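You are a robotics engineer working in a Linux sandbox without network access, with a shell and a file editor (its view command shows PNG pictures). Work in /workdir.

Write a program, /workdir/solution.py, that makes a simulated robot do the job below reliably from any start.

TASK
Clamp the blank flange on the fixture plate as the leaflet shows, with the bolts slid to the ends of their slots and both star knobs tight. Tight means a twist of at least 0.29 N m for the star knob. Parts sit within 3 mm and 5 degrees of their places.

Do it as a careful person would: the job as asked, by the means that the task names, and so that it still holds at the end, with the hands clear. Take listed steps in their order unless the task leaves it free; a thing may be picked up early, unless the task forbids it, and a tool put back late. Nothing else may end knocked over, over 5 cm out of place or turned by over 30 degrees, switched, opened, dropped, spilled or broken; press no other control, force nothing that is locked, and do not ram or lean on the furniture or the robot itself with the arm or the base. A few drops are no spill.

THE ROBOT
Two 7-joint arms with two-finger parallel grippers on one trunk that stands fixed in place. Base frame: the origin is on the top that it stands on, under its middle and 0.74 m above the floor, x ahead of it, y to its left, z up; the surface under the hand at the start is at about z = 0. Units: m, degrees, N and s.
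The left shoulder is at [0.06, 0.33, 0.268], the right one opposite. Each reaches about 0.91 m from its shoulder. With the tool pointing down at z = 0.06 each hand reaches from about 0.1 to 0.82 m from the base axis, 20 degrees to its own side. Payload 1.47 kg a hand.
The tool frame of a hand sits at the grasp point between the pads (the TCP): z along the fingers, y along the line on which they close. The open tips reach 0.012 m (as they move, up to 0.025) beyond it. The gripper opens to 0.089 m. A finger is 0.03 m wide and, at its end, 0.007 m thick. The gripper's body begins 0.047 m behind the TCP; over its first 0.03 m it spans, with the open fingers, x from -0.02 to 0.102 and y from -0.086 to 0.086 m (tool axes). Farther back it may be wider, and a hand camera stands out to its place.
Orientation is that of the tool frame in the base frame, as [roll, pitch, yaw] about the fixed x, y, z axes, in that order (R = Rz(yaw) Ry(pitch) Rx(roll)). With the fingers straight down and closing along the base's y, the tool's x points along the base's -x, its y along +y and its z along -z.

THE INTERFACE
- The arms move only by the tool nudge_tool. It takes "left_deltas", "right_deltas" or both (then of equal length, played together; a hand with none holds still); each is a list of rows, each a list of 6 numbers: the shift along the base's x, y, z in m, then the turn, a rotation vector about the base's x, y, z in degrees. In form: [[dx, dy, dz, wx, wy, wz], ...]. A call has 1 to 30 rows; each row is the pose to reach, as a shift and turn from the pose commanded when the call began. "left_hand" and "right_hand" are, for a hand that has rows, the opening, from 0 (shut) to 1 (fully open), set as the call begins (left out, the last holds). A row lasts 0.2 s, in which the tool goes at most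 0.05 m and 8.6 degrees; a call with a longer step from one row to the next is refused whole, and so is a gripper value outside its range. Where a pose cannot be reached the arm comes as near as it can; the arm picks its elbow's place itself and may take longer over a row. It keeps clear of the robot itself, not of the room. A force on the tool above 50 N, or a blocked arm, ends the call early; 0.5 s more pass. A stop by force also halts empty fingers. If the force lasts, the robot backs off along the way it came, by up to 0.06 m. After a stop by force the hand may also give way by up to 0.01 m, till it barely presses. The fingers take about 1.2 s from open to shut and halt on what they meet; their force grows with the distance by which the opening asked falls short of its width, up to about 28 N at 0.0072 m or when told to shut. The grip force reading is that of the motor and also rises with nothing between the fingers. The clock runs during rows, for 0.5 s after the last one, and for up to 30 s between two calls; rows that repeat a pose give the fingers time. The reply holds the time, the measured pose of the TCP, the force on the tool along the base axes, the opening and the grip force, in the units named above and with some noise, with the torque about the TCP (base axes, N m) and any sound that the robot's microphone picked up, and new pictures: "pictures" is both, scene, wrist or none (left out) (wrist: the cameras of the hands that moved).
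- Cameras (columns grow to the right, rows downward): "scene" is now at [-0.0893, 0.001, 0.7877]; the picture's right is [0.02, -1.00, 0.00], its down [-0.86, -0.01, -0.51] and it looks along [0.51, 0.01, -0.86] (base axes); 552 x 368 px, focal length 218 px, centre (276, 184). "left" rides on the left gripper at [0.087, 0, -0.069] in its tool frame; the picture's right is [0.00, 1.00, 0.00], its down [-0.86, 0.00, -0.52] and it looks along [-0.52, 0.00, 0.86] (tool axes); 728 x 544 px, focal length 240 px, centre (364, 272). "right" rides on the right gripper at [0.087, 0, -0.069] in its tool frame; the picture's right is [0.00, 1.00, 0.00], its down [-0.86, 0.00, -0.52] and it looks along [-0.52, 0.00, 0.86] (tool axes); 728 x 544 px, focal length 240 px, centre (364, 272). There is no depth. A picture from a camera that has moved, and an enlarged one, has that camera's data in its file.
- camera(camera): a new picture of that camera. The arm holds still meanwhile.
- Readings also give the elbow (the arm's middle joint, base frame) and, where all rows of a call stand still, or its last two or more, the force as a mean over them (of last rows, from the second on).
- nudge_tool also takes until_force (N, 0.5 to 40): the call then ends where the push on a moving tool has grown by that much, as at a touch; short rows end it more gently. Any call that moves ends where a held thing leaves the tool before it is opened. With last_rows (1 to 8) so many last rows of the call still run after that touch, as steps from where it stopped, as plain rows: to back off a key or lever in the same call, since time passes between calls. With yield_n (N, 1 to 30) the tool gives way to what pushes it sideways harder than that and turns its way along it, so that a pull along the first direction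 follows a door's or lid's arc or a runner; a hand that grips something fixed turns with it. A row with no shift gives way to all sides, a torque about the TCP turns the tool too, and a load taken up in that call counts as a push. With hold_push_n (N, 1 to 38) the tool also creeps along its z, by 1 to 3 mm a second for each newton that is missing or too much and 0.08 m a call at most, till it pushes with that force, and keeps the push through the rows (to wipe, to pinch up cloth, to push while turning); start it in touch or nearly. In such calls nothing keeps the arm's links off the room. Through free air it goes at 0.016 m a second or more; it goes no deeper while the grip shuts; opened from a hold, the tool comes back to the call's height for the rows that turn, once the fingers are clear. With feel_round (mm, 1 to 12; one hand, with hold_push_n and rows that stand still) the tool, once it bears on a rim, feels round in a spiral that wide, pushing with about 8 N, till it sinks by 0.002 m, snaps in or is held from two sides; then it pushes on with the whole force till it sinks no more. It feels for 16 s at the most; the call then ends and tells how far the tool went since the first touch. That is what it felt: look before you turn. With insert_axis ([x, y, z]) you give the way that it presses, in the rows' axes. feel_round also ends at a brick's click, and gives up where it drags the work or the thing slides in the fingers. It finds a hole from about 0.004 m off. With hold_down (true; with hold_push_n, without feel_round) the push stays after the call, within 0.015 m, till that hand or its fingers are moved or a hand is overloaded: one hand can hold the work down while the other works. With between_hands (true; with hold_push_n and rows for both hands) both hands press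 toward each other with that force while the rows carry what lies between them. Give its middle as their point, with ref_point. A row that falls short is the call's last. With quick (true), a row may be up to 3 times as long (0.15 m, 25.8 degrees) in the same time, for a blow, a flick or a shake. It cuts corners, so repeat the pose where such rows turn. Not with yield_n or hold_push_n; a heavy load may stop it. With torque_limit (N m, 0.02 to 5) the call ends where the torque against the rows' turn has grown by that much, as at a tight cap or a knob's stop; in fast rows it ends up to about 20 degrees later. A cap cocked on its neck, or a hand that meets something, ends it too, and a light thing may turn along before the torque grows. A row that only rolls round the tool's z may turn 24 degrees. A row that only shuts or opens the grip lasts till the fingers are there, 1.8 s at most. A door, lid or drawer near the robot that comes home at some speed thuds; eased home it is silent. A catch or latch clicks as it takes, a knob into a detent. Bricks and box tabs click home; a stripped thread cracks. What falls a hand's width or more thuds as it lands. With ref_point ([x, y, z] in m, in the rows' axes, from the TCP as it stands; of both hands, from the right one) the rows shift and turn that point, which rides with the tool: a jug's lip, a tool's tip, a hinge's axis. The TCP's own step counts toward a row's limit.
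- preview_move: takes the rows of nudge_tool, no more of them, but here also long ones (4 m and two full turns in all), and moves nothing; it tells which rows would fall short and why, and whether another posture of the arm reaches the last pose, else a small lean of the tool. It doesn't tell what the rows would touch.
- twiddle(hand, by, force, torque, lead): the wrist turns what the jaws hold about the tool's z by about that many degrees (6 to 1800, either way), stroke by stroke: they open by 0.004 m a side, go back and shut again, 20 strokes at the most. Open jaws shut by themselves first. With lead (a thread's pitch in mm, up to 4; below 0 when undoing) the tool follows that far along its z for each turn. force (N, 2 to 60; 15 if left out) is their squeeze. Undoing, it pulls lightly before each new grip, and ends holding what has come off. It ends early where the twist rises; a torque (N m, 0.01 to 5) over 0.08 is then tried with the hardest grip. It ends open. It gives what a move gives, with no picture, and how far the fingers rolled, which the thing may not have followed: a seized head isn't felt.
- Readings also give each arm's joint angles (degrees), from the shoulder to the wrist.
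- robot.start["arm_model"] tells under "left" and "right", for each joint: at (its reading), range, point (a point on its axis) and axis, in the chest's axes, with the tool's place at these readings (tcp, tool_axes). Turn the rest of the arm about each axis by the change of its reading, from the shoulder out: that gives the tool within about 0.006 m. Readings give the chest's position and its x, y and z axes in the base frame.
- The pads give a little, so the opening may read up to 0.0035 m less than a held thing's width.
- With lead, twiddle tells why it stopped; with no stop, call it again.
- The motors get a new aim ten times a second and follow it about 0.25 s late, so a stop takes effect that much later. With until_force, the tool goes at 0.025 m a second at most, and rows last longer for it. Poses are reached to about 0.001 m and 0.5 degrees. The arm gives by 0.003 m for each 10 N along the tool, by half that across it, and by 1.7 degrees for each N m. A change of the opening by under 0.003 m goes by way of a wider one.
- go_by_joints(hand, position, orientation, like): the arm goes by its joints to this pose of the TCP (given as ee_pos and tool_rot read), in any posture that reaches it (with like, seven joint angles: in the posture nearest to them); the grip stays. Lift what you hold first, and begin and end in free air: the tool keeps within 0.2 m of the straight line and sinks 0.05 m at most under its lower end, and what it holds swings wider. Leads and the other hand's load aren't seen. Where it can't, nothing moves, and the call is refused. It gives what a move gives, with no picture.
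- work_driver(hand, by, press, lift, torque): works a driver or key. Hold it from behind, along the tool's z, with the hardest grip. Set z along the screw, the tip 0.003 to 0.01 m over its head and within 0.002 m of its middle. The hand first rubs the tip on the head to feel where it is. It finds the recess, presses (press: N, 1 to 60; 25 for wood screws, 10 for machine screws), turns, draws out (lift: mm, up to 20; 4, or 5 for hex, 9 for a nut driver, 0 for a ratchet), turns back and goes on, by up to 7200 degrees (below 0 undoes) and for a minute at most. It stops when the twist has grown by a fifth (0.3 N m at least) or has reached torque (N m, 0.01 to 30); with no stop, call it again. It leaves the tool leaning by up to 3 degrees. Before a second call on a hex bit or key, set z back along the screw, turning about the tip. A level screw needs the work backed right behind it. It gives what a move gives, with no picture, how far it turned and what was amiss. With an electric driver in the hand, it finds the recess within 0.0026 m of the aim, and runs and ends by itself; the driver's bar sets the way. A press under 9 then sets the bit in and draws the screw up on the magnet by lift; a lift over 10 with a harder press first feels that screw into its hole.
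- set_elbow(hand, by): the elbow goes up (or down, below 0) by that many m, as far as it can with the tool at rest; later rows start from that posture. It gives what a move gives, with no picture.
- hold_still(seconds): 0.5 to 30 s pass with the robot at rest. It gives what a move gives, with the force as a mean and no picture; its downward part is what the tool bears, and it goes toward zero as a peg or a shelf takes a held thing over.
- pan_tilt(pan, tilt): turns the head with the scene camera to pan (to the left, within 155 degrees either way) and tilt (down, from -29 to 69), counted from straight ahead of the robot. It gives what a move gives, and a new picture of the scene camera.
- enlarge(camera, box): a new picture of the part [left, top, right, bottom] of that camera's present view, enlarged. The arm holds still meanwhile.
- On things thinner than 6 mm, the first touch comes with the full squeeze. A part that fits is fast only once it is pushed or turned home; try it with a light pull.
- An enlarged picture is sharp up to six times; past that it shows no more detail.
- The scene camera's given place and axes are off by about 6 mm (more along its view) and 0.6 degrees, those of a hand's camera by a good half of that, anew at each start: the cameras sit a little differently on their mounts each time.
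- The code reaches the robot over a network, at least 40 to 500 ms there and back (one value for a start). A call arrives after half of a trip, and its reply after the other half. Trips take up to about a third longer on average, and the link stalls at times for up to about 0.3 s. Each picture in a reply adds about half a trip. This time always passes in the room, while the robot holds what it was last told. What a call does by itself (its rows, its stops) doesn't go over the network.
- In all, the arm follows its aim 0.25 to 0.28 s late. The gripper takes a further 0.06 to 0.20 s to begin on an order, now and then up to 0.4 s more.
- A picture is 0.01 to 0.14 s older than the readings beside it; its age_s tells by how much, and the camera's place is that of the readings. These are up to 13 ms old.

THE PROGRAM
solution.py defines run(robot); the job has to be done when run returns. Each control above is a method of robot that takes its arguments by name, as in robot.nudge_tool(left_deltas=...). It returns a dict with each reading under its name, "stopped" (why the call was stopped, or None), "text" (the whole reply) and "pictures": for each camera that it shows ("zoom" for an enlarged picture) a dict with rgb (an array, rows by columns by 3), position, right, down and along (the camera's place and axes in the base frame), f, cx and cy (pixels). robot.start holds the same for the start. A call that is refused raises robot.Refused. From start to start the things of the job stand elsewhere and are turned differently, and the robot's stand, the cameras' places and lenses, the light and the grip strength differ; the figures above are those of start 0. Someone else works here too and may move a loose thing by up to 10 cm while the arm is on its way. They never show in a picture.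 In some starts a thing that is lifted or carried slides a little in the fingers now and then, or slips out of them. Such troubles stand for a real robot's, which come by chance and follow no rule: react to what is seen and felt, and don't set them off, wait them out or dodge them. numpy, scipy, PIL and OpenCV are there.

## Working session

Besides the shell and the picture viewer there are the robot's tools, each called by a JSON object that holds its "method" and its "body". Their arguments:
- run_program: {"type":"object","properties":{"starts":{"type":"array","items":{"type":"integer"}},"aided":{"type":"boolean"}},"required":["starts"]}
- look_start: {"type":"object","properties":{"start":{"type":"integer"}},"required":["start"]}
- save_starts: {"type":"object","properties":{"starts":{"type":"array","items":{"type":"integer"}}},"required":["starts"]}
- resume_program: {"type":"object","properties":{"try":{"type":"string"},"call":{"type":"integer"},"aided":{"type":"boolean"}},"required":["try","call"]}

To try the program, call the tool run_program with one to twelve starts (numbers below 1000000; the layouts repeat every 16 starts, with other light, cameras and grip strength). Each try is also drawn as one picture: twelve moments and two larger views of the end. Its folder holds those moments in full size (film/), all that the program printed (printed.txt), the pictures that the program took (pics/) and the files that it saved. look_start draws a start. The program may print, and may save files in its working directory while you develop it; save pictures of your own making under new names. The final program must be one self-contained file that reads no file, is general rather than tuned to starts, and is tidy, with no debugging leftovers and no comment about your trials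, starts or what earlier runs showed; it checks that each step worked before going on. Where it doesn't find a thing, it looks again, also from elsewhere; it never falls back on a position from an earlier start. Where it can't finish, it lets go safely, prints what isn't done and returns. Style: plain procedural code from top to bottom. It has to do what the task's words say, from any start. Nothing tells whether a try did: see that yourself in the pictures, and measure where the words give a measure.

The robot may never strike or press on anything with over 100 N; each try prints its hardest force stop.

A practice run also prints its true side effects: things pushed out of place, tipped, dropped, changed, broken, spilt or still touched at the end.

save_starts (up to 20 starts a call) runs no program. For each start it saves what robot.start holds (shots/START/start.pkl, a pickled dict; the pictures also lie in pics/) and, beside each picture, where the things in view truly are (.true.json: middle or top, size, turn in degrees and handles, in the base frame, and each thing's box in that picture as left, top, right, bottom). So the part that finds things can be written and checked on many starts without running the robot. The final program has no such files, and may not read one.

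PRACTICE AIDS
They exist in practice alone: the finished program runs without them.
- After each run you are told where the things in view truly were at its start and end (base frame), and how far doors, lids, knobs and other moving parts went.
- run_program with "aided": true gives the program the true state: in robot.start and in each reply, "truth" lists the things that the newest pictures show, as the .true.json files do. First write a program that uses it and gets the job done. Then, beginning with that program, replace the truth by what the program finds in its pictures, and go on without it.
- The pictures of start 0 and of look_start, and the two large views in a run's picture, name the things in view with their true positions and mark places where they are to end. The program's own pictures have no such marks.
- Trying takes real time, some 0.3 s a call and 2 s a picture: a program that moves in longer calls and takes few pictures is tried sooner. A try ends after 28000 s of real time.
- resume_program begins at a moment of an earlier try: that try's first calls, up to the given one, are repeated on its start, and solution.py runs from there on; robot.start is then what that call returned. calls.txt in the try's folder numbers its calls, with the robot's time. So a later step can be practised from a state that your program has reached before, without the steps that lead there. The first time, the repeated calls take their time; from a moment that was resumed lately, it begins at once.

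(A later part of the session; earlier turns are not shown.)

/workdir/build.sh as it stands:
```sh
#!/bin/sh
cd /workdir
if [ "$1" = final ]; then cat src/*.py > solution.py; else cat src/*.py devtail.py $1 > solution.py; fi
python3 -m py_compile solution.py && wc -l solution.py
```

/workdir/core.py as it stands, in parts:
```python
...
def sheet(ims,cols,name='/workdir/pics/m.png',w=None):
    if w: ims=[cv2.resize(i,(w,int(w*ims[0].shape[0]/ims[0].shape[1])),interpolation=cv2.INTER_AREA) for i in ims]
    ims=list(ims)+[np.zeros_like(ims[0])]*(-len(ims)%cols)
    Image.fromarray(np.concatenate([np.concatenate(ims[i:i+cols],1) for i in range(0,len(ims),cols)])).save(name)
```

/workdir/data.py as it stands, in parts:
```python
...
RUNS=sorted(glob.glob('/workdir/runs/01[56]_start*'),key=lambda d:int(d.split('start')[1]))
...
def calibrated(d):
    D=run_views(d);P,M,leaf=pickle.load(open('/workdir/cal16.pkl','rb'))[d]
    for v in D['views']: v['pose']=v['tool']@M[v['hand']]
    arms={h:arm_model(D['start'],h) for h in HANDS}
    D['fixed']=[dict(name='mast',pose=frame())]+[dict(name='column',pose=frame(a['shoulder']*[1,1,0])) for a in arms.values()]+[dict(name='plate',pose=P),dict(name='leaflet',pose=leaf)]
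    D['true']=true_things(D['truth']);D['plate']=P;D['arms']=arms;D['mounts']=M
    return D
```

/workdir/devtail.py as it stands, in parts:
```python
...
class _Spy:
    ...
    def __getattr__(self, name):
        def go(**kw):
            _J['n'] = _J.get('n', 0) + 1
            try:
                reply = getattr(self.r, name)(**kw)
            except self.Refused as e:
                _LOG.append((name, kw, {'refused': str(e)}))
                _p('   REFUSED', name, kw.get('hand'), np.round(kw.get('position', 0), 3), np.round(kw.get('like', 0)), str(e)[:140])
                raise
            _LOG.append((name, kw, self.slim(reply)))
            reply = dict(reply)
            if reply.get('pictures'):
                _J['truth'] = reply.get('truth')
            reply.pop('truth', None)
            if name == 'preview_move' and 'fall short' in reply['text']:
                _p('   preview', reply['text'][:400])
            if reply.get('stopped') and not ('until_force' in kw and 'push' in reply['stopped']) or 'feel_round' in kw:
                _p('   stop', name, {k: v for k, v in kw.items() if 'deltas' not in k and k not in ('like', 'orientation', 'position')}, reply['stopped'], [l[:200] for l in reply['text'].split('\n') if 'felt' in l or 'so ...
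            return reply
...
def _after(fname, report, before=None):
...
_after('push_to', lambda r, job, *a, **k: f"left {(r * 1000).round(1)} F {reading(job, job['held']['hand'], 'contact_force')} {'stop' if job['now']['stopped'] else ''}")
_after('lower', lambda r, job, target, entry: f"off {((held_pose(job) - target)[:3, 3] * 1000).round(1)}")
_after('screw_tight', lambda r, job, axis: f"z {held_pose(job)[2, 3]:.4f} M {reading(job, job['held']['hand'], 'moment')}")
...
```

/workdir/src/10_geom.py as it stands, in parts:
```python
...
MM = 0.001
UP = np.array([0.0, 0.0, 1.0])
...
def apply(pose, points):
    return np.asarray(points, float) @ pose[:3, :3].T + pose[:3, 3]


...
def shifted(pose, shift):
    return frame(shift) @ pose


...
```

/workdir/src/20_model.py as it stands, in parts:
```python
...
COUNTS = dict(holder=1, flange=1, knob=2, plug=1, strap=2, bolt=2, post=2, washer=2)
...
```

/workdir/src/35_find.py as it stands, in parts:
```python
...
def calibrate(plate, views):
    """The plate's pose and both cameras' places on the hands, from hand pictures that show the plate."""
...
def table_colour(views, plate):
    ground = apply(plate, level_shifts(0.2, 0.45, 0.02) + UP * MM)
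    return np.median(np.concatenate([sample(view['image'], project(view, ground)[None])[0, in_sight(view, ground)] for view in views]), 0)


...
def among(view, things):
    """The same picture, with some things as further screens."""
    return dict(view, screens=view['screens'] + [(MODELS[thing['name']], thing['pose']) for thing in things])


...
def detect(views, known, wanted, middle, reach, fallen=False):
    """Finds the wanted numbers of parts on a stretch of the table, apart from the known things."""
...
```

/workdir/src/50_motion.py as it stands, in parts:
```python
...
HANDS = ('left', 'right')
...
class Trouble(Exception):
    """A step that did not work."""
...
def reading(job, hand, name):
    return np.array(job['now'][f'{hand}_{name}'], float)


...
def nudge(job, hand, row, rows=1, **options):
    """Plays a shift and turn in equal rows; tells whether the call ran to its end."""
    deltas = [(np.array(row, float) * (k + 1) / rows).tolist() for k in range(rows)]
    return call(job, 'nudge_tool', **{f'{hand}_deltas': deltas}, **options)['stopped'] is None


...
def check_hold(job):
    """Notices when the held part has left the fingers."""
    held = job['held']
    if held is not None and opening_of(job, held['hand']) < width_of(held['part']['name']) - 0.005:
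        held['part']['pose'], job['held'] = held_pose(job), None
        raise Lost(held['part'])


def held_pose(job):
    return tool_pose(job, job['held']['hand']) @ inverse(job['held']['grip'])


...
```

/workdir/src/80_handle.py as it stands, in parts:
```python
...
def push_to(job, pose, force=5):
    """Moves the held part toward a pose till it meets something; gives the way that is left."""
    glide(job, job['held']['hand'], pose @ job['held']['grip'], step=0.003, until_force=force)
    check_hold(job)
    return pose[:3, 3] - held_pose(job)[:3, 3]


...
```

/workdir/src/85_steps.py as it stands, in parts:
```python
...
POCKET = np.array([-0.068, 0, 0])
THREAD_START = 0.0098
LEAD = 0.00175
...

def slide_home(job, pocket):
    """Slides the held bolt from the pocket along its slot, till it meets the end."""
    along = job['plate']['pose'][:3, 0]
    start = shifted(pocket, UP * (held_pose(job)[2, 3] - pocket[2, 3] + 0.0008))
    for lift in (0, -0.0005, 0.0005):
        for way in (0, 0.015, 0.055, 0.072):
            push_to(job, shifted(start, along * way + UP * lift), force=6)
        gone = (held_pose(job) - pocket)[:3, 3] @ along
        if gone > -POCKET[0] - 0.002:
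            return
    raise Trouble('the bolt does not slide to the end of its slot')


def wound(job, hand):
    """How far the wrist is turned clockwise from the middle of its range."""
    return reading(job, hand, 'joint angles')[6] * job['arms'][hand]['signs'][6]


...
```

```bash
cd /workdir && ls runs/ | tail -20 && cat runs/017*/debug.txt && cat runs/017*/printed.txt | head -60
```

```text
013_start0
014_start0
014_start1
015_start0
015_start102
015_start119
015_start17
015_start34
015_start51
015_start68
015_start85
016_start136
016_start153
016_start170
016_start187
016_start204
016_start221
016_start238
016_start255
017_start0
[46] calibrate [0.34   0.0701] -0.02 score 0.60
[46] detect holder(0.265,0.370,0) 1.26 flange(0.460,0.442,0) 1.22 plug(0.177,0.086,0) 1.13 strap(0.364,-0.321,0) 1.01 strap(0.513,-0.227,0) 0.99 knob(0.171,-0.247,0) 0.91 knob(0.199,-0.332,0) 0.90 bolt(0.363,-0.402,0) 1.02 bolt(0.378,-0.214,0) 1.02 washer(0.509,-0.327,0) 0.99 washer(0.429,-0.090,0) 0.97 post(0.369,0.296,0) 0.96 post(0.194,0.296,0) 0.85
[46] ===== bolt 1 t 73.5
[46] plan_step right cost 0.5 relay False at [ 0.3779 -0.2144 -0.    ] pitch 0 yaw 75
[50] confirm 1.26 moved [-1. -0. -0.] err [-0.1  0.6 -0. ] yaw 0.3 tilt 0.0/0
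[55] take width 0.0116
[59] measure_hold change [0.5 0.1 0.9] [-0.   0.9  0. ] scores [0.59 0.66] err [-0.3 -0.1 -1.3] yaw -0.0 tilt 0.9/1
[60] push_to left [ 1.4 -0.   0.3] F [ 0.8 -1.2 -0.6] 
[61]    stop nudge_tool {'until_force': 5} stopped in row 10 (right hand): the force on the tool changed by as much as was asked; the commanded pose now lies on the row's line, as far along as the tool got []
[61] push_to left [-0.3  0.2 -2.1] F [ 0.  -0.9 -0.7] stop
[61] lower off [ 0.3 -0.2 -0.9]
[62] push_to left [-0.9  0.2  0. ] F [ 0.1  0.2 -0.7] 
[63] push_to left [ 0.5 -0.6  0.4] F [-0.1 -1.  -1.5] 
[64] push_to left [1.4 0.3 0.6] F [ 0.2 -0.1 -2.3] 
[65]    stop nudge_tool {'until_force': 6} stopped in row 7 (right hand): the force on the tool changed by as much as was asked; the commanded pose now lies on the row's line, as far along as the tool got []
[65] push_to left [3.2 0.8 0.5] F [-1.6 -0.2 -2.5] stop
[68] confirm 0.76 moved [-0.4  0.7 -0. ] err [0.5 0.  0. ] yaw -0.2 tilt 0.0/0
[68] check_seat [ 0.4 -0.  -0. ]
[68] ===== bolt -1 t 136.4
[68] plan_step right cost 0.5 relay False at [ 0.3629 -0.4022 -0.    ] pitch 0 yaw 75
[72] confirm 1.39 moved [-0.3 -0.1 -0. ] err [ 0.6 -0.3 -0. ] yaw 0.0 tilt 0.0/0
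[77] take width 0.0115
[81] measure_hold change [ 0. -0.  0.] [ 0.  -0.1 -0.1] scores [0.59 0.6 ] err [-0.3  0.3 -0.2] yaw -0.2 tilt 0.2/0
[82] push_to left [-1.  -1.2 -1. ] F [ 0.5  0.  -1.6] 
[83]    stop nudge_tool {'until_force': 5} stopped in row 10 (right hand): the force on the tool changed by as much as was asked; the commanded pose now lies on the row's line, as far along as the tool got []
[83] push_to left [ 1. -0. -3.] F [ 0.3 -0.6 -0.2] stop
[83] lower off [-1.  0. -0.]
[84] push_to left [-0.2  0.1  0.7] F [-0.3 -0.1 -0.4] 
[85] push_to left [0.8 0.7 0.4] F [-0.5  0.4 -2.7] 
[86]    stop nudge_tool {'until_force': 6} stopped in row 7 (right hand): the force on the tool changed by as much as was asked; the commanded pose now lies on the row's line, as far along as the tool got []
[86] push_to left [23.2 -1.   0.1] F [ 1.1  0.2 -3.7] stop
[87]    stop nudge_tool {'until_force': 6} stopped in row 5 (right hand): the force on the tool changed by as much as was asked; the commanded pose now lies on the row's line, as far along as the tool got []
[87] push_to left [32.8 -0.5  0.3] F [ 1.2  0.5 -3.9] stop
[88]    stop nudge_tool {'until_force': 6} stopped in row 6 (right hand): the force on the tool changed by as much as was asked; the commanded pose now lies on the row's line, as far along as the tool got []
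[88] push_to left [-26.6   0.6  -0.1] F [-0.1  0.4 -3. ] stop
[89]    stop nudge_tool {'until_force': 6} stopped in row 4 (right hand): the force on the tool changed by as much as was asked; the commanded pose now lies on the row's line, as far along as the tool got []
[89] push_to left [-5.5  0.6 -0.2] F [-0.7 -0.4 -3. ] stop
[90] push_to left [ 0.2 -0.  -0.2] F [ 0.  -0.1  0.3] 
[91] push_to left [ 3.4  0.3 -0. ] F [-3.3  0.1  1.5] 
[94] confirm 1.01 moved [-0.3  0.3 -0. ] err [ 0.3  0.1 -0. ] yaw -0.3 tilt 0.0/0
[94] check_seat [ 0.3  0.  -0. ]
[94] ===== post 1 t 175.8
[94] plan_step left cost 0.9 relay False at [0.3686 0.2963 0.    ] pitch 0 yaw -45
[99] confirm 1.59 moved [-0.1  0.2  0. ] err [-0.6  0.4 -0.3] yaw -0.3 tilt 0.0/0
[104] take width 0.0237
[107] measure_hold change [-0.1  0.3 -0. ] [ 0. -0. -0.] scores [0.52 0.54] err [-0.4  0.5 -0.5] yaw 0.0 tilt 0.0/0
[108] push_to left [ 0.8  1.2 -0.2] F [ 0.2 -0.9 -0.7] 
[109]    stop nudge_tool {'until_force': 5} stopped in row 4 (left hand): the force on the tool changed by as much as was asked; the commanded pose now lies on the row's line, as far along as the tool got []
[109] push_to left [  0.2   0.1 -13.4] F [-0.8  1.1  0.8] stop
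[110]    stop nudge_tool {'hold_push_n': 8, 'feel_round': 4, 'insert_axis': [0, 0, -1]} stopped in row 3 (left hand): it sank and bears again, or is held from two sides; the commanded pose is now the measured one []
[110] lower off [-0.5  0.1  0.1]
[113] confirm 1.90 moved [-0.1  0.3 -0. ] err [-0.4  0.4 -0.3] yaw 0.4 tilt 0.0/0
[113] check_seat [-0.5  0.4 -0. ]
[113] ===== post -1 t 214.2
[113] plan_step left cost 5.8 relay False at [ 0.194   0.2959 -0.    ] pitch 20 yaw -45
[118] confirm 1.29 moved [-1.5 -0.4  0. ] err [-1.6 -0.5 -0.4] yaw 0.2 tilt 0.0/0
[123] take width 0.0236
[127] measure_hold change [-0.2  0.2 -0. ] [ 0.   0.  -0.2] scores [0.55 0.55] err [-1.2  1.1  0.1] yaw 0.1 tilt 0.2/0
[128] push_to left [ 0.3  1.6 -1.2] F [-0.7 -0.4 -1.1] 
[129]    stop nudge_tool {'until_force': 5} stopped in row 4 (left hand): the force on the tool changed by as much as was asked; the commanded pose now lies on the row's line, as far along as the tool got []
[129] push_to left [ -0.    1.5 -14.7] F [-1.2  0.8  0.6] stop
[130]    stop nudge_tool {'hold_push_n': 8, 'feel_round': 4, 'insert_axis': [0, 0, -1]} stopped in row 3 (left hand): it sank and bears again, or is held from two sides; the commanded pose is now the measured one []
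[130] lower off [-1.1  1.1  0.3]
[133] confirm 1.29 moved [ 0.1 -0.8  0. ] err [-1.   0.4 -0.4] yaw -0.3 tilt 0.0/0
[133] check_seat [-1.   0.3  0. ]
[133] ===== plug 1 t 250.3
[133] plan_step left cost 0.7 relay False at [ 0.1766  0.0865 -0.    ] pitch 0 yaw -45
[137] confirm 1.46 moved [-0.4  0.1 -0. ] err [-0.8  0.5 -0. ] yaw -0.2 tilt 0.0/0
[142] take width 0.0289
[146] measure_hold change [-0.2  0.3 -0. ] [0. 0. 0.] scores [0.77 0.76] err [-0.1 -0.5  0.6] yaw -0.0 tilt 0.1/0
[147] push_to left [-0.1  0.8  0.4] F [ 0.3  0.7 -2.3] 
[148]    stop nudge_tool {'until_force': 5} stopped in row 7 (left hand): the force on the tool changed by as much as was asked; the commanded pose now lies on the row's line, as far along as the tool got []
[148] push_to left [ 0.6  0.2 -3.5] F [ 1.1 -0.5 -1.2] stop
[148] lower off [-0.6 -0.2  0.5]
[151] confirm 1.50 moved [-0.2  0.5  0. ] err [-0.8  0.4  0. ] yaw -0.3 tilt 0.0/0
[151] check_seat [-0.9  0.3  0. ]
[151] ===== flange 1 t 274.1
[151] plan_step left cost 0.5 relay False at [0.4595 0.4419 0.    ] pitch 0 yaw -45
[156] confirm 1.33 moved [-0.9 -0.2 -0. ] err [-0.4 -0.3  0. ] yaw -0.0 tilt 0.0/0
[161] take width 0.0476
[165] measure_hold change [-0.1  0.3  0. ] [-0.   0.1 -0. ] scores [0.68 0.68] err [-0.4  0.6  0.3] yaw -0.1 tilt 0.1/0
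[166] push_to left [-0.4 -0.   0.1] F [-0.3 -0.9 -2.9] 
[167]    stop nudge_tool {'until_force': 5} stopped in row 10 (left hand): the force on the tool changed by as much as was asked; the commanded pose now lies on the row's line, as far along as the tool got []
[167] push_to left [ 0.5 -0.5 -2.8] F [-0.3  0.9 -2. ] stop
[167] lower off [-0.5  0.5 -0.2]
[170] confirm 1.35 moved [-0.2 -0.1  0. ] err [-0.6  0.5  0. ] yaw -0.4 tilt 0.0/0
[170] check_seat [-0.6  0.4  0. ]
[170] ===== strap 1 t 301.2
[170] plan_step right cost 1.6 relay False at [ 0.5133 -0.2275 -0.    ] pitch 0 yaw 90
[176] confirm 1.32 moved [-0.5  0.1 -0. ] err [-0.2  0.6 -0. ] yaw 0.3 tilt 0.0/0
[181] take width 0.0279
[184] measure_hold change [0.1 0.  0. ] [-0.  -0.  -0.1] scores [0.65 0.66] err [0.8 0.7 0.3] yaw -0.1 tilt 0.4/1
[185] push_to left [0.5 1.4 0.6] F [-0.1  0.2 -2.7] 
[186]    stop nudge_tool {'until_force': 5} stopped in row 14 (right hand): the force on the tool changed by as much as was asked; the commanded pose now lies on the row's line, as far along as the tool got []
[186] push_to left [ 0.2 -1.2 -3.3] F [ 0.7 -0.2 -2.3] stop
[186] lower off [-0.2  1.2  0.3]
[189] confirm 0.97 moved [ 0.1  0.1 -0. ] err [-0.   0.8  0. ] yaw -0.0 tilt 0.0/0
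[189] check_seat [-0.1  1.3 -0. ]
[189] ===== strap -1 t 330.1
[189] plan_step right cost 0.7 relay False at [ 0.3635 -0.321  -0.    ] pitch 0 yaw 90
[194] confirm 1.28 moved [ 0.1 -0.5 -0. ] err [ 0.7 -0.5 -0. ] yaw 0.1 tilt 0.0/0
[199] take width 0.0281
[202] measure_hold change [0.2 0.  0. ] [-0.   0.  -0.1] scores [0.76 0.76] err [-0.1  0.4 -0. ] yaw -0.0 tilt 0.3/0
[203] push_to left [-0.2 -0.1 -1.4] F [ 0.  -0.2 -3.2] 
[204]    stop nudge_tool {'until_force': 5} stopped in row 15 (right hand): the force on the tool changed by as much as was asked; the commanded pose now lies on the row's line, as far along as the tool got []
[204] push_to left [-0.5 -0.2 -3.1] F [-0.4  0.3 -2.2] stop
[204] lower off [0.5 0.2 0.1]
[207] confirm 1.10 moved [-0.3  0.1 -0. ] err [-0.8  0.9 -0. ] yaw -0.1 tilt 0.0/0
[207] check_seat [ 0.2  0.3 -0. ]
[207] ===== washer 1 t 356.3
[207] plan_step right cost 0.4 relay False at [ 0.509  -0.3269 -0.    ] pitch 0 yaw 90
[212] confirm 1.42 moved [ 0.4 -0.1 -0. ] err [ 0.4 -0.  -0. ] yaw -0.2 tilt 0.0/0
[217] take width 0.0278
[221] measure_hold change [-0.1 -0.  -0. ] [-0.  0. -0.] scores [0.59 0.55] err [0.3 0.7 0. ] yaw 0.0 tilt 0.1/0
[222] push_to left [-0.3 -0.  -0.3] F [-0.2 -0.1 -1. ] 
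[223]    stop nudge_tool {'until_force': 5} stopped in row 10 (right hand): the force on the tool changed by as much as was asked; the commanded pose now lies on the row's line, as far along as the tool got []
[223] push_to left [-0.3 -0.3 -3. ] F [ 0.1 -0.1  1. ] stop
[223] lower off [0.3 0.3 0. ]
[226] confirm 1.26 moved [-0.1 -0.3  0. ] err [0.5 1.  0. ] yaw 0.3 tilt 0.0/0
[226] check_seat [ 0.4 -0.   0. ]
[226] ===== washer -1 t 382.6
[226] plan_step right cost 1.3 relay False at [ 0.4286 -0.09    0.    ] pitch 0 yaw 45
[231] confirm 1.26 moved [0.4 0.2 0. ] err [-0.   0.1  0. ] yaw -0.1 tilt 0.0/0
[236] take width 0.0279
[239] measure_hold change [ 0. -0.  0.] [-0.  0.  0.] scores [0.63 0.62] err [-0.1 -0.  -0. ] yaw -0.2 tilt 0.2/0
[240] push_to left [-0.6 -0.6  0.1] F [ 0.   0.3 -0.7] 
[241]    stop nudge_tool {'until_force': 5} stopped in row 10 (right hand): the force on the tool changed by as much as was asked; the commanded pose now lies on the row's line, as far along as the tool got []
[241] push_to left [ 0.2 -0.  -3. ] F [0.1 0.  0.1] stop
[241] lower off [-0.2  0.   0. ]
[244] confirm 1.20 moved [0.2 0.3 0. ] err [ 1.1  0.4 -0. ] yaw 0.2 tilt 0.0/0
[244] check_seat [0.1 0.3 0. ]
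[244] ===== knob 1 t 407.6
[244] plan_step right cost 4.1 relay True at [ 0.1987 -0.3324 -0.    ] pitch 30 yaw -0
[249] confirm 0.83 moved [-0.3  0.  -0. ] err [ 0.4 -0.4 -0.3] yaw -0.1 tilt 0.0/0
[254] take width 0.0447
[258] measure_hold change [-0.1  0.1 -0. ] [-0.  -0.   0.4] scores [0.66 0.66] err [ 0.9  0.1 -0.4] yaw -0.5 tilt 0.3/1
[259] push_to left [-1.2  0.   1.3] F [-0.2  0.  -0.5] 
[260]    stop nudge_tool {'until_force': 5} stopped in row 2 (right hand): the force on the tool changed by as much as was asked; the commanded pose now lies on the row's line, as far along as the tool got []
[260] push_to left [ 0.2 -0.3 -2.8] F [-0.4  0.2  0. ] stop
[260] lower off [-0.2  0.3 -0.2]
[262] plan_step right cost 0.5 relay False at [ 0.3799 -0.2499 -0.    ] pitch 0 yaw 90
[266] confirm 1.19 moved [ 0.2  0.2 -0. ] err [ 0.2  0.3 -0.3] yaw 0.8 tilt 0.0/0
[271] take width 0.0447
[274] measure_hold change [-2.4  0.   2.2] [ 0.  -0.3 -0. ] scores [0.72 0.79] err [-0.6 -1.1 -2.4] yaw 0.0 tilt 0.5/0
[276] measure_hold change [ 0.  0. -0.] [ 0.  0. -0.] scores [0.78 0.78] err [ 0.2 -1.2 -2.4] yaw 0.0 tilt 0.2/0
[277] push_to left [-0.1  0.1  0.3] F [ 0.3  0.2 -1.3] 
[278]    stop nudge_tool {'until_force': 5} stopped in row 4 (right hand): the force on the tool changed by as much as was asked; the commanded pose now lies on the row's line, as far along as the tool got []
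[278] push_to left [ 0.7  0.2 -1. ] F [-0.7 -1.7 -0.1] stop
[278] lower off [-0.7 -0.2 -2. ]
[324]    stop nudge_tool {'torque_limit': 0.12} stopped in row 6 (right hand): the torque grew by the amount asked; the commanded pose is now the measured one []
[337] screw_tight z 0.0743 M [-0.03  0.01  0.46]
[340] confirm 1.12 moved [ 3.7  1.3 -0. ] err [ 1.2  0.2 -0.2] yaw -0.8 tilt 0.0/0
[340] check_seat [ 0.1  0.2 -0. ]
[340] ===== knob -1 t 565.9
[340] plan_step right cost 4.1 relay True at [ 0.1714 -0.2474 -0.    ] pitch 30 yaw 60
[345] confirm 0.84 moved [-0.7 -0.4 -0. ] err [ 0.7  0.3 -0.3] yaw -0.3 tilt 0.0/0
[350] take width 0.0452
[354] measure_hold change [-0.  0.  0.] [ 0.  -0.   0.2] scores [0.64 0.58] err [ 0.4  1.  -0.1] yaw 0.0 tilt 0.1/0
[355] push_to left [-0.   0.3  1.2] F [ 0.7  0.5 -0.2] 
[356]    stop nudge_tool {'until_force': 5} stopped in row 2 (right hand): the force on the tool changed by as much as was asked; the commanded pose now lies on the row's line, as far along as the tool got []
[356] push_to left [ 0.8  0.2 -2.8] F [-0.1  0.2  0.1] stop
[356] lower off [-0.8 -0.2 -0.2]
[358] plan_step right cost 0.5 relay False at [ 0.14   -0.0499  0.    ] pitch 0 yaw 30
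[362] confirm 1.25 moved [-1.5  0.3 -0. ] err [-0.5  0.4 -0.3] yaw 0.4 tilt 0.0/0
[367] take width 0.0449
[370] measure_hold change [0. 0. 0.] [-0.   0.   0.1] scores [0.67 0.7 ] err [ 0.8  0.1 -0.1] yaw -0.3 tilt 0.2/0
[371] push_to left [ 1.3 -1.  -0.5] F [-0.6 -0.2 -0.4] 
[372]    stop nudge_tool {'until_force': 5} stopped in row 4 (right hand): the force on the tool changed by as much as was asked; the commanded pose now lies on the row's line, as far along as the tool got []
[372] push_to left [-1.1  0.4 -2.9] F [ 0.1  0.6 -0.3] stop
[372] lower off [ 1.1 -0.4 -0.1]
[418]    stop nudge_tool {'torque_limit': 0.12} stopped in row 8 (right hand): the torque grew by the amount asked; the commanded pose is now the measured one []
[434] screw_tight z 0.0757 M [-0.16 -0.18  0.58]
[437] confirm 1.06 moved [ 0.7 -1.1 -0. ] err [ 1.2 -0.6 -0.3] yaw 0.1 tilt 0.0/0
[437] check_seat [ 0.2 -0.7 -0. ]
cpu 112
```

```bash
cd /workdir && python3 - <<'E'
import re
p='src/85_steps.py';s=open(p).read()
a=s.index('def slide_home');b=s.index('def wound')
s=s[:a]+'''def slide_home(job, pocket):
    """Slides the held bolt from the pocket along its slot till it meets the end, giving way to the slot's walls."""
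    hand, along = job['held']['hand'], job['plate']['pose'][:3, 0]
    push_to(job, shifted(pocket, UP * (held_pose(job) - pocket)[2, 3]))
    left = -POCKET[0]
    for _ in range(8):
        force = reading(job, hand, 'contact_force')
        give = (force - along * (force @ along)) * GIVE
        nudge(job, hand, np.r_[along * min(left + 0.005, 0.026) + give, 0, 0, 0], 8, until_force=8)
        check_hold(job)
        before, left = left, -POCKET[0] - (held_pose(job) - pocket)[:3, 3] @ along
        if left < 0.002 and before - left < min(before + 0.005, 0.026) - 0.002:
            return
    raise Trouble('the bolt does not slide to the end of its slot')


'''+s[b:]
s=s.replace("THREAD_START = 0.0098","GIVE = np.array([0.15, 0.15, 0.3]) * MM\nTHREAD_START = 0.0098")
open(p,'w').write(s)
p='devtail.py';s=open(p).read()
s=s.replace("_after('lower',","_after('nudge', lambda r, job, hand, row, rows=1, **k: k.get('until_force') == 8 and f\"row {(np.array(row[:3]) * 1000).round(1)} at {(reading(job, hand, 'ee_pos') * 1000).round(1)} F {reading(job, hand, 'contact_force')} free {r}\")\n_after('lower',")
s=s.replace("if reply.get('stopped') and not ('until_force' in kw and 'push' in reply['stopped']) or 'feel_round' in kw:","if reply.get('stopped') and not ('until_force' in kw and 'as was asked' in reply['stopped']) or 'feel_round' in kw:")
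open(p,'w').write(s)
E
./build.sh
```

```text
1458 solution.py
```

{"method": "run_program", "body": {"starts": [257,259,260,261,263,270,271,269], "aided": true}}

```text
start 257: the program ran to its end; ended at 356 s after 152 calls; force stops 0; side effects: fx bolt0 is still touched; fx bolt1 is still touched; picture: runs/018_start257/film.png
truly, at the start (base frame, m): centring plug middle [0.209, 0.253, 0.023], turned -155.0 degrees; blank flange middle [0.092, 0.166, 0.016], turned -165.0 degrees; heel post middle [0.317, 0.424, 0.02], turned 14.0 degrees; slot bolt middle [0.159, -0.101, 0.039], turned 178.0 degrees; clamp strap middle [0.342, -0.191, 0.007], turned -143.0 degrees; thick washer middle [0.156, -0.019, 0.004], turned -170.0 degrees; heel post middle [0.302, 0.289, 0.02], turned 121.0 degrees; slot bolt middle [0.263, -0.157, 0.039], turned 85.0 degrees; clamp strap middle [0.092, 0.018, 0.007], turned -74.0 degrees; thick washer middle [0.179, -0.198, 0.004], turned 176.0 degrees; star knob middle [0.245, -0.296, 0.015], turned -90.0 degrees; star knob middle [0.237, -0.458, 0.015], turned -48.0 degrees; leaflet middle [0.557, 0.11, 0.133], turned -86.0 degrees; pin holder middle [0.215, 0.37, 0.011], turned -90.0 degrees
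truly, at the end (base frame, m): centring plug middle [0.209, 0.253, 0.023], turned -155.0 degrees; blank flange middle [0.092, 0.166, 0.016], turned -165.0 degrees; slot bolt middle [0.266, 0.157, 0.051], turned 180.0 degrees; clamp strap middle [0.342, -0.191, 0.007], turned -143.0 degrees; thick washer middle [0.156, -0.019, 0.004], turned -170.0 degrees; heel post middle [0.302, 0.289, 0.02], turned 121.0 degrees; slot bolt middle [0.291, 0.157, 0.051], turned 90.0 degrees; clamp strap middle [0.092, 0.018, 0.007], turned -74.0 degrees; thick washer middle [0.179, -0.198, 0.004], turned 176.0 degrees; star knob middle [0.245, -0.296, 0.015], turned -90.0 degrees; star knob middle [0.237, -0.458, 0.015], turned -48.0 degrees; pin holder middle [0.215, 0.37, 0.011], turned -90.0 degrees; leaflet middle [0.557, 0.11, 0.133], turned -86.0 degrees
lost bolt
the bolt does not slide to the end of its slot
Traceback (most recent call last):
  File "solution.py", line 1452, in run
    _run(_Spy(robot))
    ~~~~^^^^^^^^^^^^^
  File "solution.py", line 1340, in run
    fit_part(job, name, side)
    ~~~~~~~~^^^^^^^^^^^^^^^^^
  File "solution.py", line 1405, in g
    r = f(*a, **k)
  File "solution.py", line 1313, in fit_part
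    slide_home(job, plan['target'])
    ~~~~~~~~~~^^^^^^^^^^^^^^^^^^^^^
  File "solution.py", line 1256, in slide_home
    raise Trouble('the bolt does not slide to the end of its slot')
<run_path>.Trouble: the bolt does not slide to the end of its slot

cpu 163

start 259: the simulator could not run this start; take another

start 260: the simulator could not run this start; take another

start 261: the simulator could not run this start; take another

start 263: the simulator could not run this start; take another

start 270: the simulator could not run this start; take another

start 271: the program ran to its end; ended at 390 s after 157 calls; force stops 0; side effects: none; picture: runs/018_start271/film.png
truly, at the start (base frame, m): blank flange middle [0.484, 0.31, 0.016], turned 166.0 degrees; heel post middle [0.323, 0.21, 0.02], turned 5.0 degrees; slot bolt middle [0.158, -0.117, 0.039], turned 54.0 degrees; thick washer middle [0.131, -0.224, 0.004], turned -163.0 degrees; heel post middle [0.119, 0.17, 0.02], turned 114.0 degrees; slot bolt middle [0.222, -0.283, 0.039], turned 174.0 degrees; clamp strap middle [0.294, -0.444, 0.007], turned 24.0 degrees; thick washer middle [0.225, -0.232, 0.004], turned 8.0 degrees; star knob middle [0.405, -0.251, 0.015], turned 67.0 degrees; star knob middle [0.337, -0.352, 0.015], turned 43.0 degrees; leaflet middle [0.57, -0.098, 0.133], turned -95.0 degrees; pin holder middle [0.265, 0.27, 0.011], turned -90.0 degrees
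truly, at the end (base frame, m): blank flange middle [0.484, 0.31, 0.016], turned 166.0 degrees; heel post middle [0.323, 0.21, 0.02], turned 5.0 degrees; slot bolt middle [0.34, 0.058, 0.051], turned 90.0 degrees; clamp strap middle [0.136, -0.44, 0.007], turned -97.0 degrees; thick washer middle [0.131, -0.224, 0.004], turned -163.0 degrees; heel post middle [0.119, 0.17, 0.02], turned 114.0 degrees; slot bolt middle [0.34, -0.117, 0.051], turned -90.0 degrees; clamp strap middle [0.294, -0.444, 0.007], turned 24.0 degrees; thick washer middle [0.225, -0.232, 0.004], turned 8.0 degrees; star knob middle [0.405, -0.251, 0.015], turned 67.0 degrees; star knob middle [0.337, -0.352, 0.015], turned 43.0 degrees
lost bolt
no bolt is to be found
no bolt is to be found
no bolt is to be found
no bolt is to be found
no bolt is to be found
no bolt is to be found
no bolt is to be found
Traceback (most recent call last):
  File "solution.py", line 1452, in run
    _run(_Spy(robot))
    ~~~~^^^^^^^^^^^^^
  File "solution.py", line 1340, in run
    fit_part(job, name, side)
    ~~~~~~~~^^^^^^^^^^^^^^^^^
  File "solution.py", line 1405, in g
    r = f(*a, **k)
  File "solution.py", line 1327, in fit_part
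    raise Trouble(f'the {name} is not in its place')
<run_path>.Trouble: the bolt is not in its place

cpu 179

start 269: the program ran to its end; ended at 194 s after 97 calls; force stops 0; side effects: fx bolt0 is still touched; picture: runs/018_start269/film.png
truly, at the start (base frame, m): centring plug middle [0.225, 0.123, 0.023], turned -17.0 degrees; blank flange middle [0.422, 0.434, 0.016], turned -46.0 degrees; heel post middle [0.266, 0.251, 0.02], turned 3.0 degrees; slot bolt middle [0.097, -0.183, 0.039], turned -67.0 degrees; clamp strap middle [0.189, 0.013, 0.007], turned -50.0 degrees; thick washer middle [0.354, -0.172, 0.004], turned -108.0 degrees; heel post middle [0.418, 0.293, 0.02], turned 137.0 degrees; slot bolt middle [0.341, -0.223, 0.039], turned -165.0 degrees; clamp strap middle [0.496, -0.304, 0.007], turned -180.0 degrees; thick washer middle [0.166, -0.318, 0.004], turned 73.0 degrees; star knob middle [0.225, -0.171, 0.015], turned 162.0 degrees; star knob middle [0.249, -0.42, 0.015], turned 80.0 degrees; leaflet middle [0.59, 0.059, 0.133], turned -96.0 degrees; pin holder middle [0.265, 0.37, 0.011], turned -90.0 degrees
truly, at the end (base frame, m): centring plug middle [0.225, 0.123, 0.023], turned -17.0 degrees; blank flange middle [0.422, 0.434, 0.016], turned -46.0 degrees; heel post middle [0.266, 0.251, 0.02], turned 3.0 degrees; slot bolt middle [0.289, -0.016, 0.051], turned 1.0 degrees; clamp strap middle [0.189, 0.013, 0.007], turned -50.0 degrees; thick washer middle [0.354, -0.172, 0.004], turned -108.0 degrees; heel post middle [0.418, 0.293, 0.02], turned 137.0 degrees; slot bolt middle [0.34, 0.157, 0.051], turned -90.0 degrees; clamp strap middle [0.496, -0.304, 0.007], turned -180.0 degrees; thick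 washer middle [0.166, -0.318, 0.004], turned 73.0 degrees; star knob middle [0.225, -0.171, 0.015], turned 162.0 degrees; star knob middle [0.249, -0.42, 0.015], turned 80.0 degrees; leaflet middle [0.59, 0.059, 0.133], turned -96.0 degrees; pin holder middle [0.265, 0.37, 0.011], turned -90.0 degrees
the bolt does not slide to the end of its slot
Traceback (most recent call last):
  File "solution.py", line 1452, in run
    _run(_Spy(robot))
    ~~~~^^^^^^^^^^^^^
  File "solution.py", line 1340, in run
    fit_part(job, name, side)
    ~~~~~~~~^^^^^^^^^^^^^^^^^
  File "solution.py", line 1405, in g
    r = f(*a, **k)
  File "solution.py", line 1313, in fit_part
    slide_home(job, plan['target'])
    ~~~~~~~~~~^^^^^^^^^^^^^^^^^^^^^
  File "solution.py", line 1256, in slide_home
    raise Trouble('the bolt does not slide to the end of its slot')
<run_path>.Trouble: the bolt does not slide to the end of its slot

cpu 124
```

```bash
cd /workdir; ls runs | tail -8; for d in runs/018_start257 runs/018_start271 runs/018_start269; do echo "#### $d"; cut -c1-260 $d/debug.txt; done; ls runs/018_start259 2>/dev/null
```

```text
018_start257
018_start259
018_start260
018_start261
018_start263
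018_start269
018_start270
018_start271
#### runs/018_start257
[46] calibrate [0.2903 0.0698] -0.12 score 0.60
[46] detect holder(0.215,0.371,0) 1.17 strap(0.092,0.019,0) 1.03 flange(0.092,0.166,0) 1.01 plug(0.209,0.253,0) 1.01 strap(0.343,-0.191,0) 0.94 knob(0.245,-0.296,0) 0.90 knob(0.237,-0.458,0) 0.85 post(0.317,0.424,0) 1.07 post(0.302,0.289,0) 1.03 bolt(0.264,-0.
[46] ===== bolt 1 t 68.6
[46] plan_step right cost 0.5 relay False at [ 0.2635 -0.1569  0.    ] pitch 0 yaw 75
[50] confirm 1.30 moved [-0.3  0.1 -0. ] err [0.2 0.3 0. ] yaw 0.1 tilt 0.0/0
[55] take width 0.0116
[59] measure_hold change [0.1 0.1 0. ] [-0.  -0.1  0.1] scores [0.56 0.57] err [ 0.3  0.4 -1.1] yaw -0.3 tilt 0.2/0
[60] push_to left [-0.4  0.2 -0.8] F [-0.2  0.2 -0.6] 
[61] push_to left [-0.7 -0.6 -2.8] F [-0.6  0.5 -0.1] stop
[61] lower off [ 0.7  0.6 -0.2]
[62] push_to left [ 0.3  0.7 -0. ] F [-0.4  0.4 -0.7] 
[63] nudge row [26.   0.  -0.2] at [247.3 157.3  87.8] F [-0.5  0.5  0. ] free True
[64] nudge row [26.  0. -0.] at [273.5 156.9  87.8] F [ 0.5 -0.9  0.5] free True
[65] nudge row [21.9 -0.2  0.1] at [291.8 157.   87.9] F [-4.2 -0.8  2.4] free True
[68] confirm raises Lost bolt
[68] check_seat raises Lost bolt
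[77] detect nothing
[77] detect nothing
[102] detect nothing
[102] detect nothing
[128] detect nothing
[128] detect nothing
[128] plan_step right cost 1.1 relay False at [ 0.159  -0.1015  0.    ] pitch 0 yaw 75
[132] confirm 1.17 moved [ 0.1  0.1 -0. ] err [ 0.1 -0.4  0. ] yaw 0.1 tilt 0.0/0
[137] take width 0.012
[141] measure_hold change [0.2 0.1 0. ] [-0.  -0.   0.3] scores [0.56 0.53] err [ 0.8 -0.6 -0.4] yaw 0.4 tilt 0.3/1
[142] push_to left [-0.2 -0.4  0.1] F [-0.2  0.4 -0.4] 
[143] push_to left [ 1.  -1.1 -3.3] F [-0.2  0.1  0.2] stop
[143] lower off [-1.   1.1  0.3]
[144] push_to left [-0.9  0.8 -0.7] F [0.1 0.3 0.1] 
[145] nudge row [26. -0.  0.] at [248.  155.7  86.8] F [-1.  -0.1 -2. ] free True
[146] nudge row [26.  -0.1 -0.6] at [265.7 156.8  86.9] F [-1.6 -0.2  0.3] free False
[147] nudge row [26.  -0.1  0.1] at [265.8 156.9  87. ] F [-2.7 -0.7  0.3] free False
[148] nudge row [26.  -0.2  0.1] at [265.8 156.9  87. ] F [-3.7 -0.6  0.9] free False
[149] nudge row [26.  -0.1  0.3] at [265.9 156.9  87. ] F [-2.4 -1.2  0.7] free False
[150] nudge row [26.  -0.2  0.2] at [265.9 156.9  87. ] F [-2.5  0.7 -0.5] free False
[151] nudge row [26.   0.  -0.2] at [265.9 157.   87. ] F [-2.6 -0.1 -0.1] free False
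[152] nudge row [26.  -0.1 -0. ] at [265.9 157.   87.1] F [-3.4 -0.7  0.5] free False
[152] fit_part raises Trouble the bolt does not slide to the end of its slot
#### runs/018_start271
[47] calibrate [ 0.3402 -0.03  ] 0.05 score 0.59
[47] detect holder(0.265,0.270,0) 1.13 plug(0.255,0.440,0) 1.02 strap(0.295,-0.444,0) 1.02 flange(0.485,0.310,0) 1.00 knob(0.405,-0.251,0) 0.96 knob(0.338,-0.352,0) 0.91 strap(0.136,-0.440,0) 0.82 bolt(0.158,-0.116,0) 0.92 bolt(0.222,-0.283,0) 0.92 post(0.323,
[53] ===== bolt 1 t 94.2
[53] plan_step left cost 0.6 relay False at [ 0.1582 -0.1164 -0.    ] pitch 0 yaw -75
[57] confirm 1.27 moved [-0.2 -0.5 -0. ] err [-0.   0.1 -0. ] yaw 0.1 tilt 0.0/0
[62] take width 0.0117
[66] measure_hold change [-0.5 -0.1 -0. ] [ 0.   0.  -0.2] scores [0.56 0.57] err [ 0.2 -0.3 -0.1] yaw 0.1 tilt 0.2/1
[67] push_to left [ 0.2  0.6 -0.1] F [-0.5 -0.4 -0.8] 
[68] push_to left [-0.5  0.7 -2.8] F [-0.1 -0.1 -0.1] stop
[68] lower off [ 0.5 -0.7 -0.2]
[69] push_to left [ 0.6 -0.2 -0.1] F [0.2 0.5 1.1] 
[70] nudge row [26.   0.1  0.3] at [298.1  57.8  87.5] F [-0.2 -0.5 -2.5] free True
[71] nudge row [26.  -0.1 -0.8] at [323.1  57.9  87.1] F [-0.2 -0.6 -0.8] free True
[72] nudge row [21.8 -0.1 -0.2] at [341.1  57.3  87.1] F [-1.5  0.4  1.2] free False
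[75] confirm 0.88 moved [-1.2 -0.3 -0. ] err [-0.2 -0.6 -0. ] yaw -1.1 tilt 0.0/0
[75] check_seat [-0.3  0.4 -0. ]
[75] ===== bolt -1 t 149.0
[75] plan_step right cost 3.6 relay False at [ 0.222  -0.2834 -0.    ] pitch 20 yaw 105
[80] confirm 1.28 moved [0.6 0.8 0. ] err [ 0.6  0.4 -0. ] yaw 0.6 tilt 0.0/0
[85] take width 0.0119
[89] measure_hold change [-0.2  0.3 -0. ] [-0.   0.   0.3] scores [0.49 0.51] err [-0.3  0.4 -0.3] yaw -0.2 tilt 0.3/1
[90] push_to left [ 0.1 -1.1 -0.4] F [-0.9  0.1 -0.8] 
[91] push_to left [-0.1 -0.1 -3.3] F [-0.2  1.9 -0.2] stop
[91] lower off [0.1 0.1 0.3]
[92] push_to left [0.1 0.4 0.2] F [0.2 2.6 0.1] 
[93] nudge row [26.   0.4  0. ] at [ 295.7 -113.7   86.3] F [-0.3 -0.2  0.1] free True
[94] nudge row [26. -0.  0.] at [ 322.9 -114.    86.6] F [-0.1  1.6 -2.6] free True
[95] nudge row [21.   0.3 -0.8] at [ 339.9 -112.3   86.3] F [-2.2 -0.3  1.1] free False
[98] confirm raises Lost bolt
[98] check_seat raises Lost bolt
[105] detect nothing
[105] detect nothing
[131] detect nothing
[131] detect nothing
[157] detect nothing
[157] detect nothing
[157] plan_step raises Trouble no bolt is to be found
[157] plan_step raises Trouble no bolt is to be found
[157] plan_step raises Trouble no bolt is to be found
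[157] plan_step raises Trouble no bolt is to be found
[157] plan_step raises Trouble no bolt is to be found
[157] plan_step raises Trouble no bolt is to be found
[157] plan_step raises Trouble no bolt is to be found
[157] fit_part raises Trouble the bolt is not in its place
#### runs/018_start269
[47] calibrate [0.34 0.07] 0.06 score 0.59
[47] detect strap(0.188,0.013,0) 1.11 holder(0.265,0.370,0) 1.09 flange(0.422,0.434,0) 1.03 plug(0.225,0.122,0) 1.00 knob(0.225,-0.171,0) 0.98 strap(0.496,-0.303,0) 0.96 knob(0.250,-0.420,0) 0.85 post(0.418,0.292,0) 1.07 bolt(0.341,-0.223,0) 0.94 post(0.266,0.
[47] ===== bolt 1 t 78.0
[47] plan_step right cost 0.5 relay False at [ 0.3411 -0.2233  0.    ] pitch 0 yaw 75
[51] confirm 1.31 moved [-0.2  0.7 -0. ] err [-0.1  0.5  0. ] yaw 0.3 tilt 0.0/0
[56] take width 0.0117
[60] measure_hold change [-0.2 -0.1 -0. ] [-0.  0. -0.] scores [0.51 0.48] err [ 0.  -0.1 -0.1] yaw 0.0 tilt 0.3/1
[61] push_to left [ 0.4 -0.3  0.1] F [ 0.   0.1 -0.8] 
[62] push_to left [-0.4  0.  -2.7] F [-0.1 -0.5  2.9] 
[62] lower off [ 0.4 -0.  -0.3]
[63] push_to left [-0.5 -0.2 -0.2] F [ 0.3 -1.1  3.3] 
[64] nudge row [26.  -0.1  1. ] at [298.  158.7  87.1] F [-0.6 -0.7  2.9] free True
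[65] nudge row [26.  -0.1  0.9] at [322.9 157.2  87.2] F [-0.2 -0.2  0.9] free True
[66] nudge row [22.2 -0.   0.3] at [341.3 158.   87. ] F [-2.6 -0.6  0.3] free False
[69] confirm 0.80 moved [-1. -0. -0.] err [-0.5 -0.4 -0. ] yaw 1.2 tilt 0.0/0
[69] check_seat [-0.4 -0.4 -0. ]
[69] ===== bolt -1 t 127.7
[69] plan_step right cost 4.3 relay False at [ 0.0975 -0.1837 -0.    ] pitch 20 yaw 105
[73] confirm 1.35 moved [-1.1  0.9 -0. ] err [-0.6  0.2 -0. ] yaw -0.2 tilt 0.0/0
[78] take width 0.0118
[82] measure_hold change [ 4.9  0.2 -9. ] [-0.1  9.1  1.2] scores [0.52 0.6 ] err [-0.4  1.3  6.3] yaw -1.1 tilt 9.1/1
[84] measure_hold change [-4.8 -0.3  8.4] [-0.  -5.6 -0.3] scores [0.4  0.57] err [ 0.1 -1.7  1.3] yaw -0.3 tilt 5.7/9
[86] measure_hold change [ 0.1 -0.1 -0. ] [-0.   0.  -0.2] scores [0.59 0.6 ] err [ 0.5 -3.1  0.1] yaw 0.3 tilt 0.0/4
[87] push_to left [0.2 0.4 0.4] F [-0.4  0.1 -1. ] 
[88] push_to left [ 0.1  0.  -3.9] F [-0.6 -0.9  0. ] stop
[88] lower off [-0.1 -0.   0.9]
[89] push_to left [ 0.3 -0.3  0. ] F [0.  0.3 0.3] 
[90] nudge row [26.   0.1  0.1] at [278.4  -8.3  86.5] F [-1.6 -2.2  1. ] free False
[91] nudge row [26.  -0.3  0.3] at [278.8  -8.3  86.5] F [-1.6 -2.   1.6] free False
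[92] nudge row [26.  -0.3  0.5] at [279.3  -8.8  86.3] F [-2.8 -2.   0.1] free False
[93] nudge row [26.  -0.3  0. ] at [278.8  -8.7  86.2] F [-2.3 -1.7  0.9] free False
[94] nudge row [26.  -0.2  0.3] at [279.1  -9.   86.1] F [-1.8 -3.2  1.7] free False
[95] nudge row [26.  -0.5  0.5] at [279.4  -9.   86.1] F [-1.8 -3.3  2.6] free False
[96] nudge row [26.  -0.5  0.8] at [279.5  -9.4  86.1] F [-2.5 -2.9  3. ] free False
[97] nudge row [26.  -0.4  0.9] at [288.7 -10.1  86.1] F [-0.8 -2.6  1. ] free False
[97] fit_part raises Trouble the bolt does not slide to the end of its slot
debug.txt
pics
printed.txt
solution.py
```

```bash
cd /workdir && for s in 259 260 261 263 270; do d=runs/018_start$s; echo "#### $d"; ls -la $d | head; ls $d/pics | wc -l; cut -c1-200 $d/debug.txt | tail -5; tail -3 $d/printed.txt; done; free -m; dmesg 2>/dev/null | tail -5; cat /sys/fs/cgroup/memory.events /sys/fs/cgroup/memory.peak /sys/fs/cgroup/memory.max 2>/dev/null
```

```text
#### runs/018_start259
total 92
drwxr-xr-x  4 agent agent  4096 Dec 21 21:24 .
drwxr-xr-x 41 agent agent  4096 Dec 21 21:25 ..
drwxr-xr-x  2 agent agent  4096 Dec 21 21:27 .link
-rw-r--r--  1 agent agent    49 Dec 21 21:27 debug.txt
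drwxr-xr-x  2 agent agent  4096 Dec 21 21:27 pics
-rw-r--r--  1 agent agent     0 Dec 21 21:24 printed.txt
-rw-r--r--  1 agent agent 70052 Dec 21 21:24 solution.py
48
[48] calibrate [ 0.3401 -0.0302] 0.06 score 0.60
#### runs/018_start260
total 92
drwxr-xr-x  4 agent agent  4096 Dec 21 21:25 .
drwxr-xr-x 41 agent agent  4096 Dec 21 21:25 ..
drwxr-xr-x  2 agent agent  4096 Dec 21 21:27 .link
-rw-r--r--  1 agent agent    47 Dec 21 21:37 debug.txt
drwxr-xr-x  2 agent agent  4096 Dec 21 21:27 pics
-rw-r--r--  1 agent agent     0 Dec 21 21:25 printed.txt
-rw-r--r--  1 agent agent 70052 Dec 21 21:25 solution.py
48
[47] calibrate [0.3403 0.1704] 0.02 score 0.58
#### runs/018_start261
total 92
drwxr-xr-x  4 agent agent  4096 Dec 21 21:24 .
drwxr-xr-x 41 agent agent  4096 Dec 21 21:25 ..
drwxr-xr-x  2 agent agent  4096 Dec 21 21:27 .link
-rw-r--r--  1 agent agent    47 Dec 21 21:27 debug.txt
drwxr-xr-x  2 agent agent  4096 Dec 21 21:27 pics
-rw-r--r--  1 agent agent     0 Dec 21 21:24 printed.txt
-rw-r--r--  1 agent agent 70052 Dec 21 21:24 solution.py
48
[46] calibrate [0.34   0.0704] 0.04 score 0.57
#### runs/018_start263
total 88
drwxr-xr-x  4 agent agent  4096 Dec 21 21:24 .
drwxr-xr-x 41 agent agent  4096 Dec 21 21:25 ..
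drwxr-xr-x  2 agent agent  4096 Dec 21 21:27 .link
-rw-r--r--  1 agent agent     0 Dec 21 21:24 debug.txt
drwxr-xr-x  2 agent agent  4096 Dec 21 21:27 pics
-rw-r--r--  1 agent agent     0 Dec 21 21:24 printed.txt
-rw-r--r--  1 agent agent 70052 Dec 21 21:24 solution.py
48
#### runs/018_start270
total 88
drwxr-xr-x  4 agent agent  4096 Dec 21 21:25 .
drwxr-xr-x 41 agent agent  4096 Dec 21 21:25 ..
drwxr-xr-x  2 agent agent  4096 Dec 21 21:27 .link
-rw-r--r--  1 agent agent     0 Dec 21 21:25 debug.txt
drwxr-xr-x  2 agent agent  4096 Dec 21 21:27 pics
-rw-r--r--  1 agent agent     0 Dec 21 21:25 printed.txt
-rw-r--r--  1 agent agent 70052 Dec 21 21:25 solution.py
48
               total        used        free      shared  buff/cache   available
Mem:            3987         370        3605          13         231        3617
Swap:              0           0           0
```

```bash
cd /workdir && cat > t20.py <<'E'
from data import *
import resource
rss=lambda:resource.getrusage(resource.RUSAGE_SELF).ru_maxrss//1024
print('base',rss())
D=calibrated(RUNS[3]);V=D['views'];print(len(V),'views',rss())
t=time.process_time()
p,m,s=calibrate(D['plate'],V);print('cal',rss(),s,time.process_time()-t)
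for h in HANDS:
    own=[v for v in V if v['hand']==h];tc=table_colour([among(v,D['fixed']) for v in own],D['plate'])
    for v in own:v['table']=tc
F=detect(V,D['fixed'],COUNTS,apply(D['plate'],(0,-0.04,0)),(0.34,0.62));print('det',rss(),time.process_time()-t,[(f['name'],round(f['score'],2)) for f in F])
print([list(v['fields']) for v in V])
E
python3 t20.py; ls runs/018_start269/pics | sed -n 45,80p; cat runs/018_start269/calls.txt | sed -n 78,90p | cut -c1-200
```

```text
base 86
22 views 198
cal 508 0.570045318240666 20.838263928
det 902 67.24777197899999 [('holder', np.float64(1.26)), ('flange', np.float64(1.11)), ('knob', np.float64(1.05)), ('strap', np.float64(1.01)), ('strap', np.float64(0.98)), ('plug', np.float64(0.85)), ('knob', np.float64(0.73)), ('bolt', np.float64(1.06)), ('post', np.float64(1.05)), ('post', np.float64(1.02)), ('bolt', np.float64(0.96)), ('washer', np.float64(0.9)), ('washer', np.float64(0.7))]
[[4, 1, 'colours', 2, 3], [4, 1, 'colours', 3, 2], [4, 1, 'colours', 3, 2], [4, 1, 'colours', 3, 2], [4, 1, 'colours'], [3, 0, 'colours'], [3, 0, 'colours', 1], [2, 0, 'colours', 1], [3, 0, 'colours', 1, 2], [5, 2, 'colours', 4, 1, 3], [5, 2, 'colours', 1, 3], [4, 1, 'colours', 3, 2], [4, 1, 'colours', 2, 3], [4, 1, 'colours'], [4, 1, 'colours', 3, 2], [4, 1, 'colours'], [3, 0, 'colours', 1], [3, 0, 'colours', 1], [2, 0, 'colours', 1], [3, 0, 'colours', 2, 1], [5, 2, 'colours', 1, 3], [4, 2, 'colours', 1, 3]]
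055_right.json
055_right.png
057_right.json
057_right.png
062_zoom.json
062_zoom.png
074_zoom.json
074_zoom.png
086_zoom.json
086_zoom.png
091_zoom.json
091_zoom.png
102_zoom.json
102_zoom.png
105_zoom.json
105_zoom.png
107_zoom.json
107_zoom.png
78 152.7 s nudge_tool
79 154.8 s go_by_joints
80 157.6 s go_by_joints
81 159.5 s go_by_joints
82 160.4 s enlarge
83 163.1 s go_by_joints
84 164.0 s enlarge
85 167.0 s go_by_joints
86 167.9 s enlarge
87 170.8 s nudge_tool
88 174.4 s nudge_tool
89 176.1 s nudge_tool
90 178.6 s nudge_tool
```

```bash
cd /workdir && python3 - <<'E'
from core import *
fs=['018_start269/pics/062_zoom','018_start269/pics/074_zoom','018_start269/pics/086_zoom','018_start269/pics/102_zoom','018_start269/pics/105_zoom','018_start269/pics/107_zoom']
import glob
a=sorted(glob.glob('runs/018_start257/pics/*zoom.png'))[2];b=sorted(glob.glob('runs/018_start271/pics/*zoom.png'))
print(a,b)
ims=[np.array(Image.open('runs/'+f+'.png').convert('RGB')) for f in fs]+[np.array(Image.open(f).convert('RGB')) for f in (a,b[-7],b[-4])]
sheet(ims,3,w=600)
E
```

```text
runs/018_start257/pics/085_zoom.png ['runs/018_start271/pics/063_zoom.png', 'runs/018_start271/pics/066_zoom.png', 'runs/018_start271/pics/071_zoom.png', 'runs/018_start271/pics/083_zoom.png', 'runs/018_start271/pics/095_zoom.png', 'runs/018_start271/pics/102_zoom.png', 'runs/018_start271/pics/113_zoom.png', 'runs/018_start271/pics/124_zoom.png', 'runs/018_start271/pics/127_zoom.png', 'runs/018_start271/pics/130_zoom.png', 'runs/018_start271/pics/132_zoom.png']
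```

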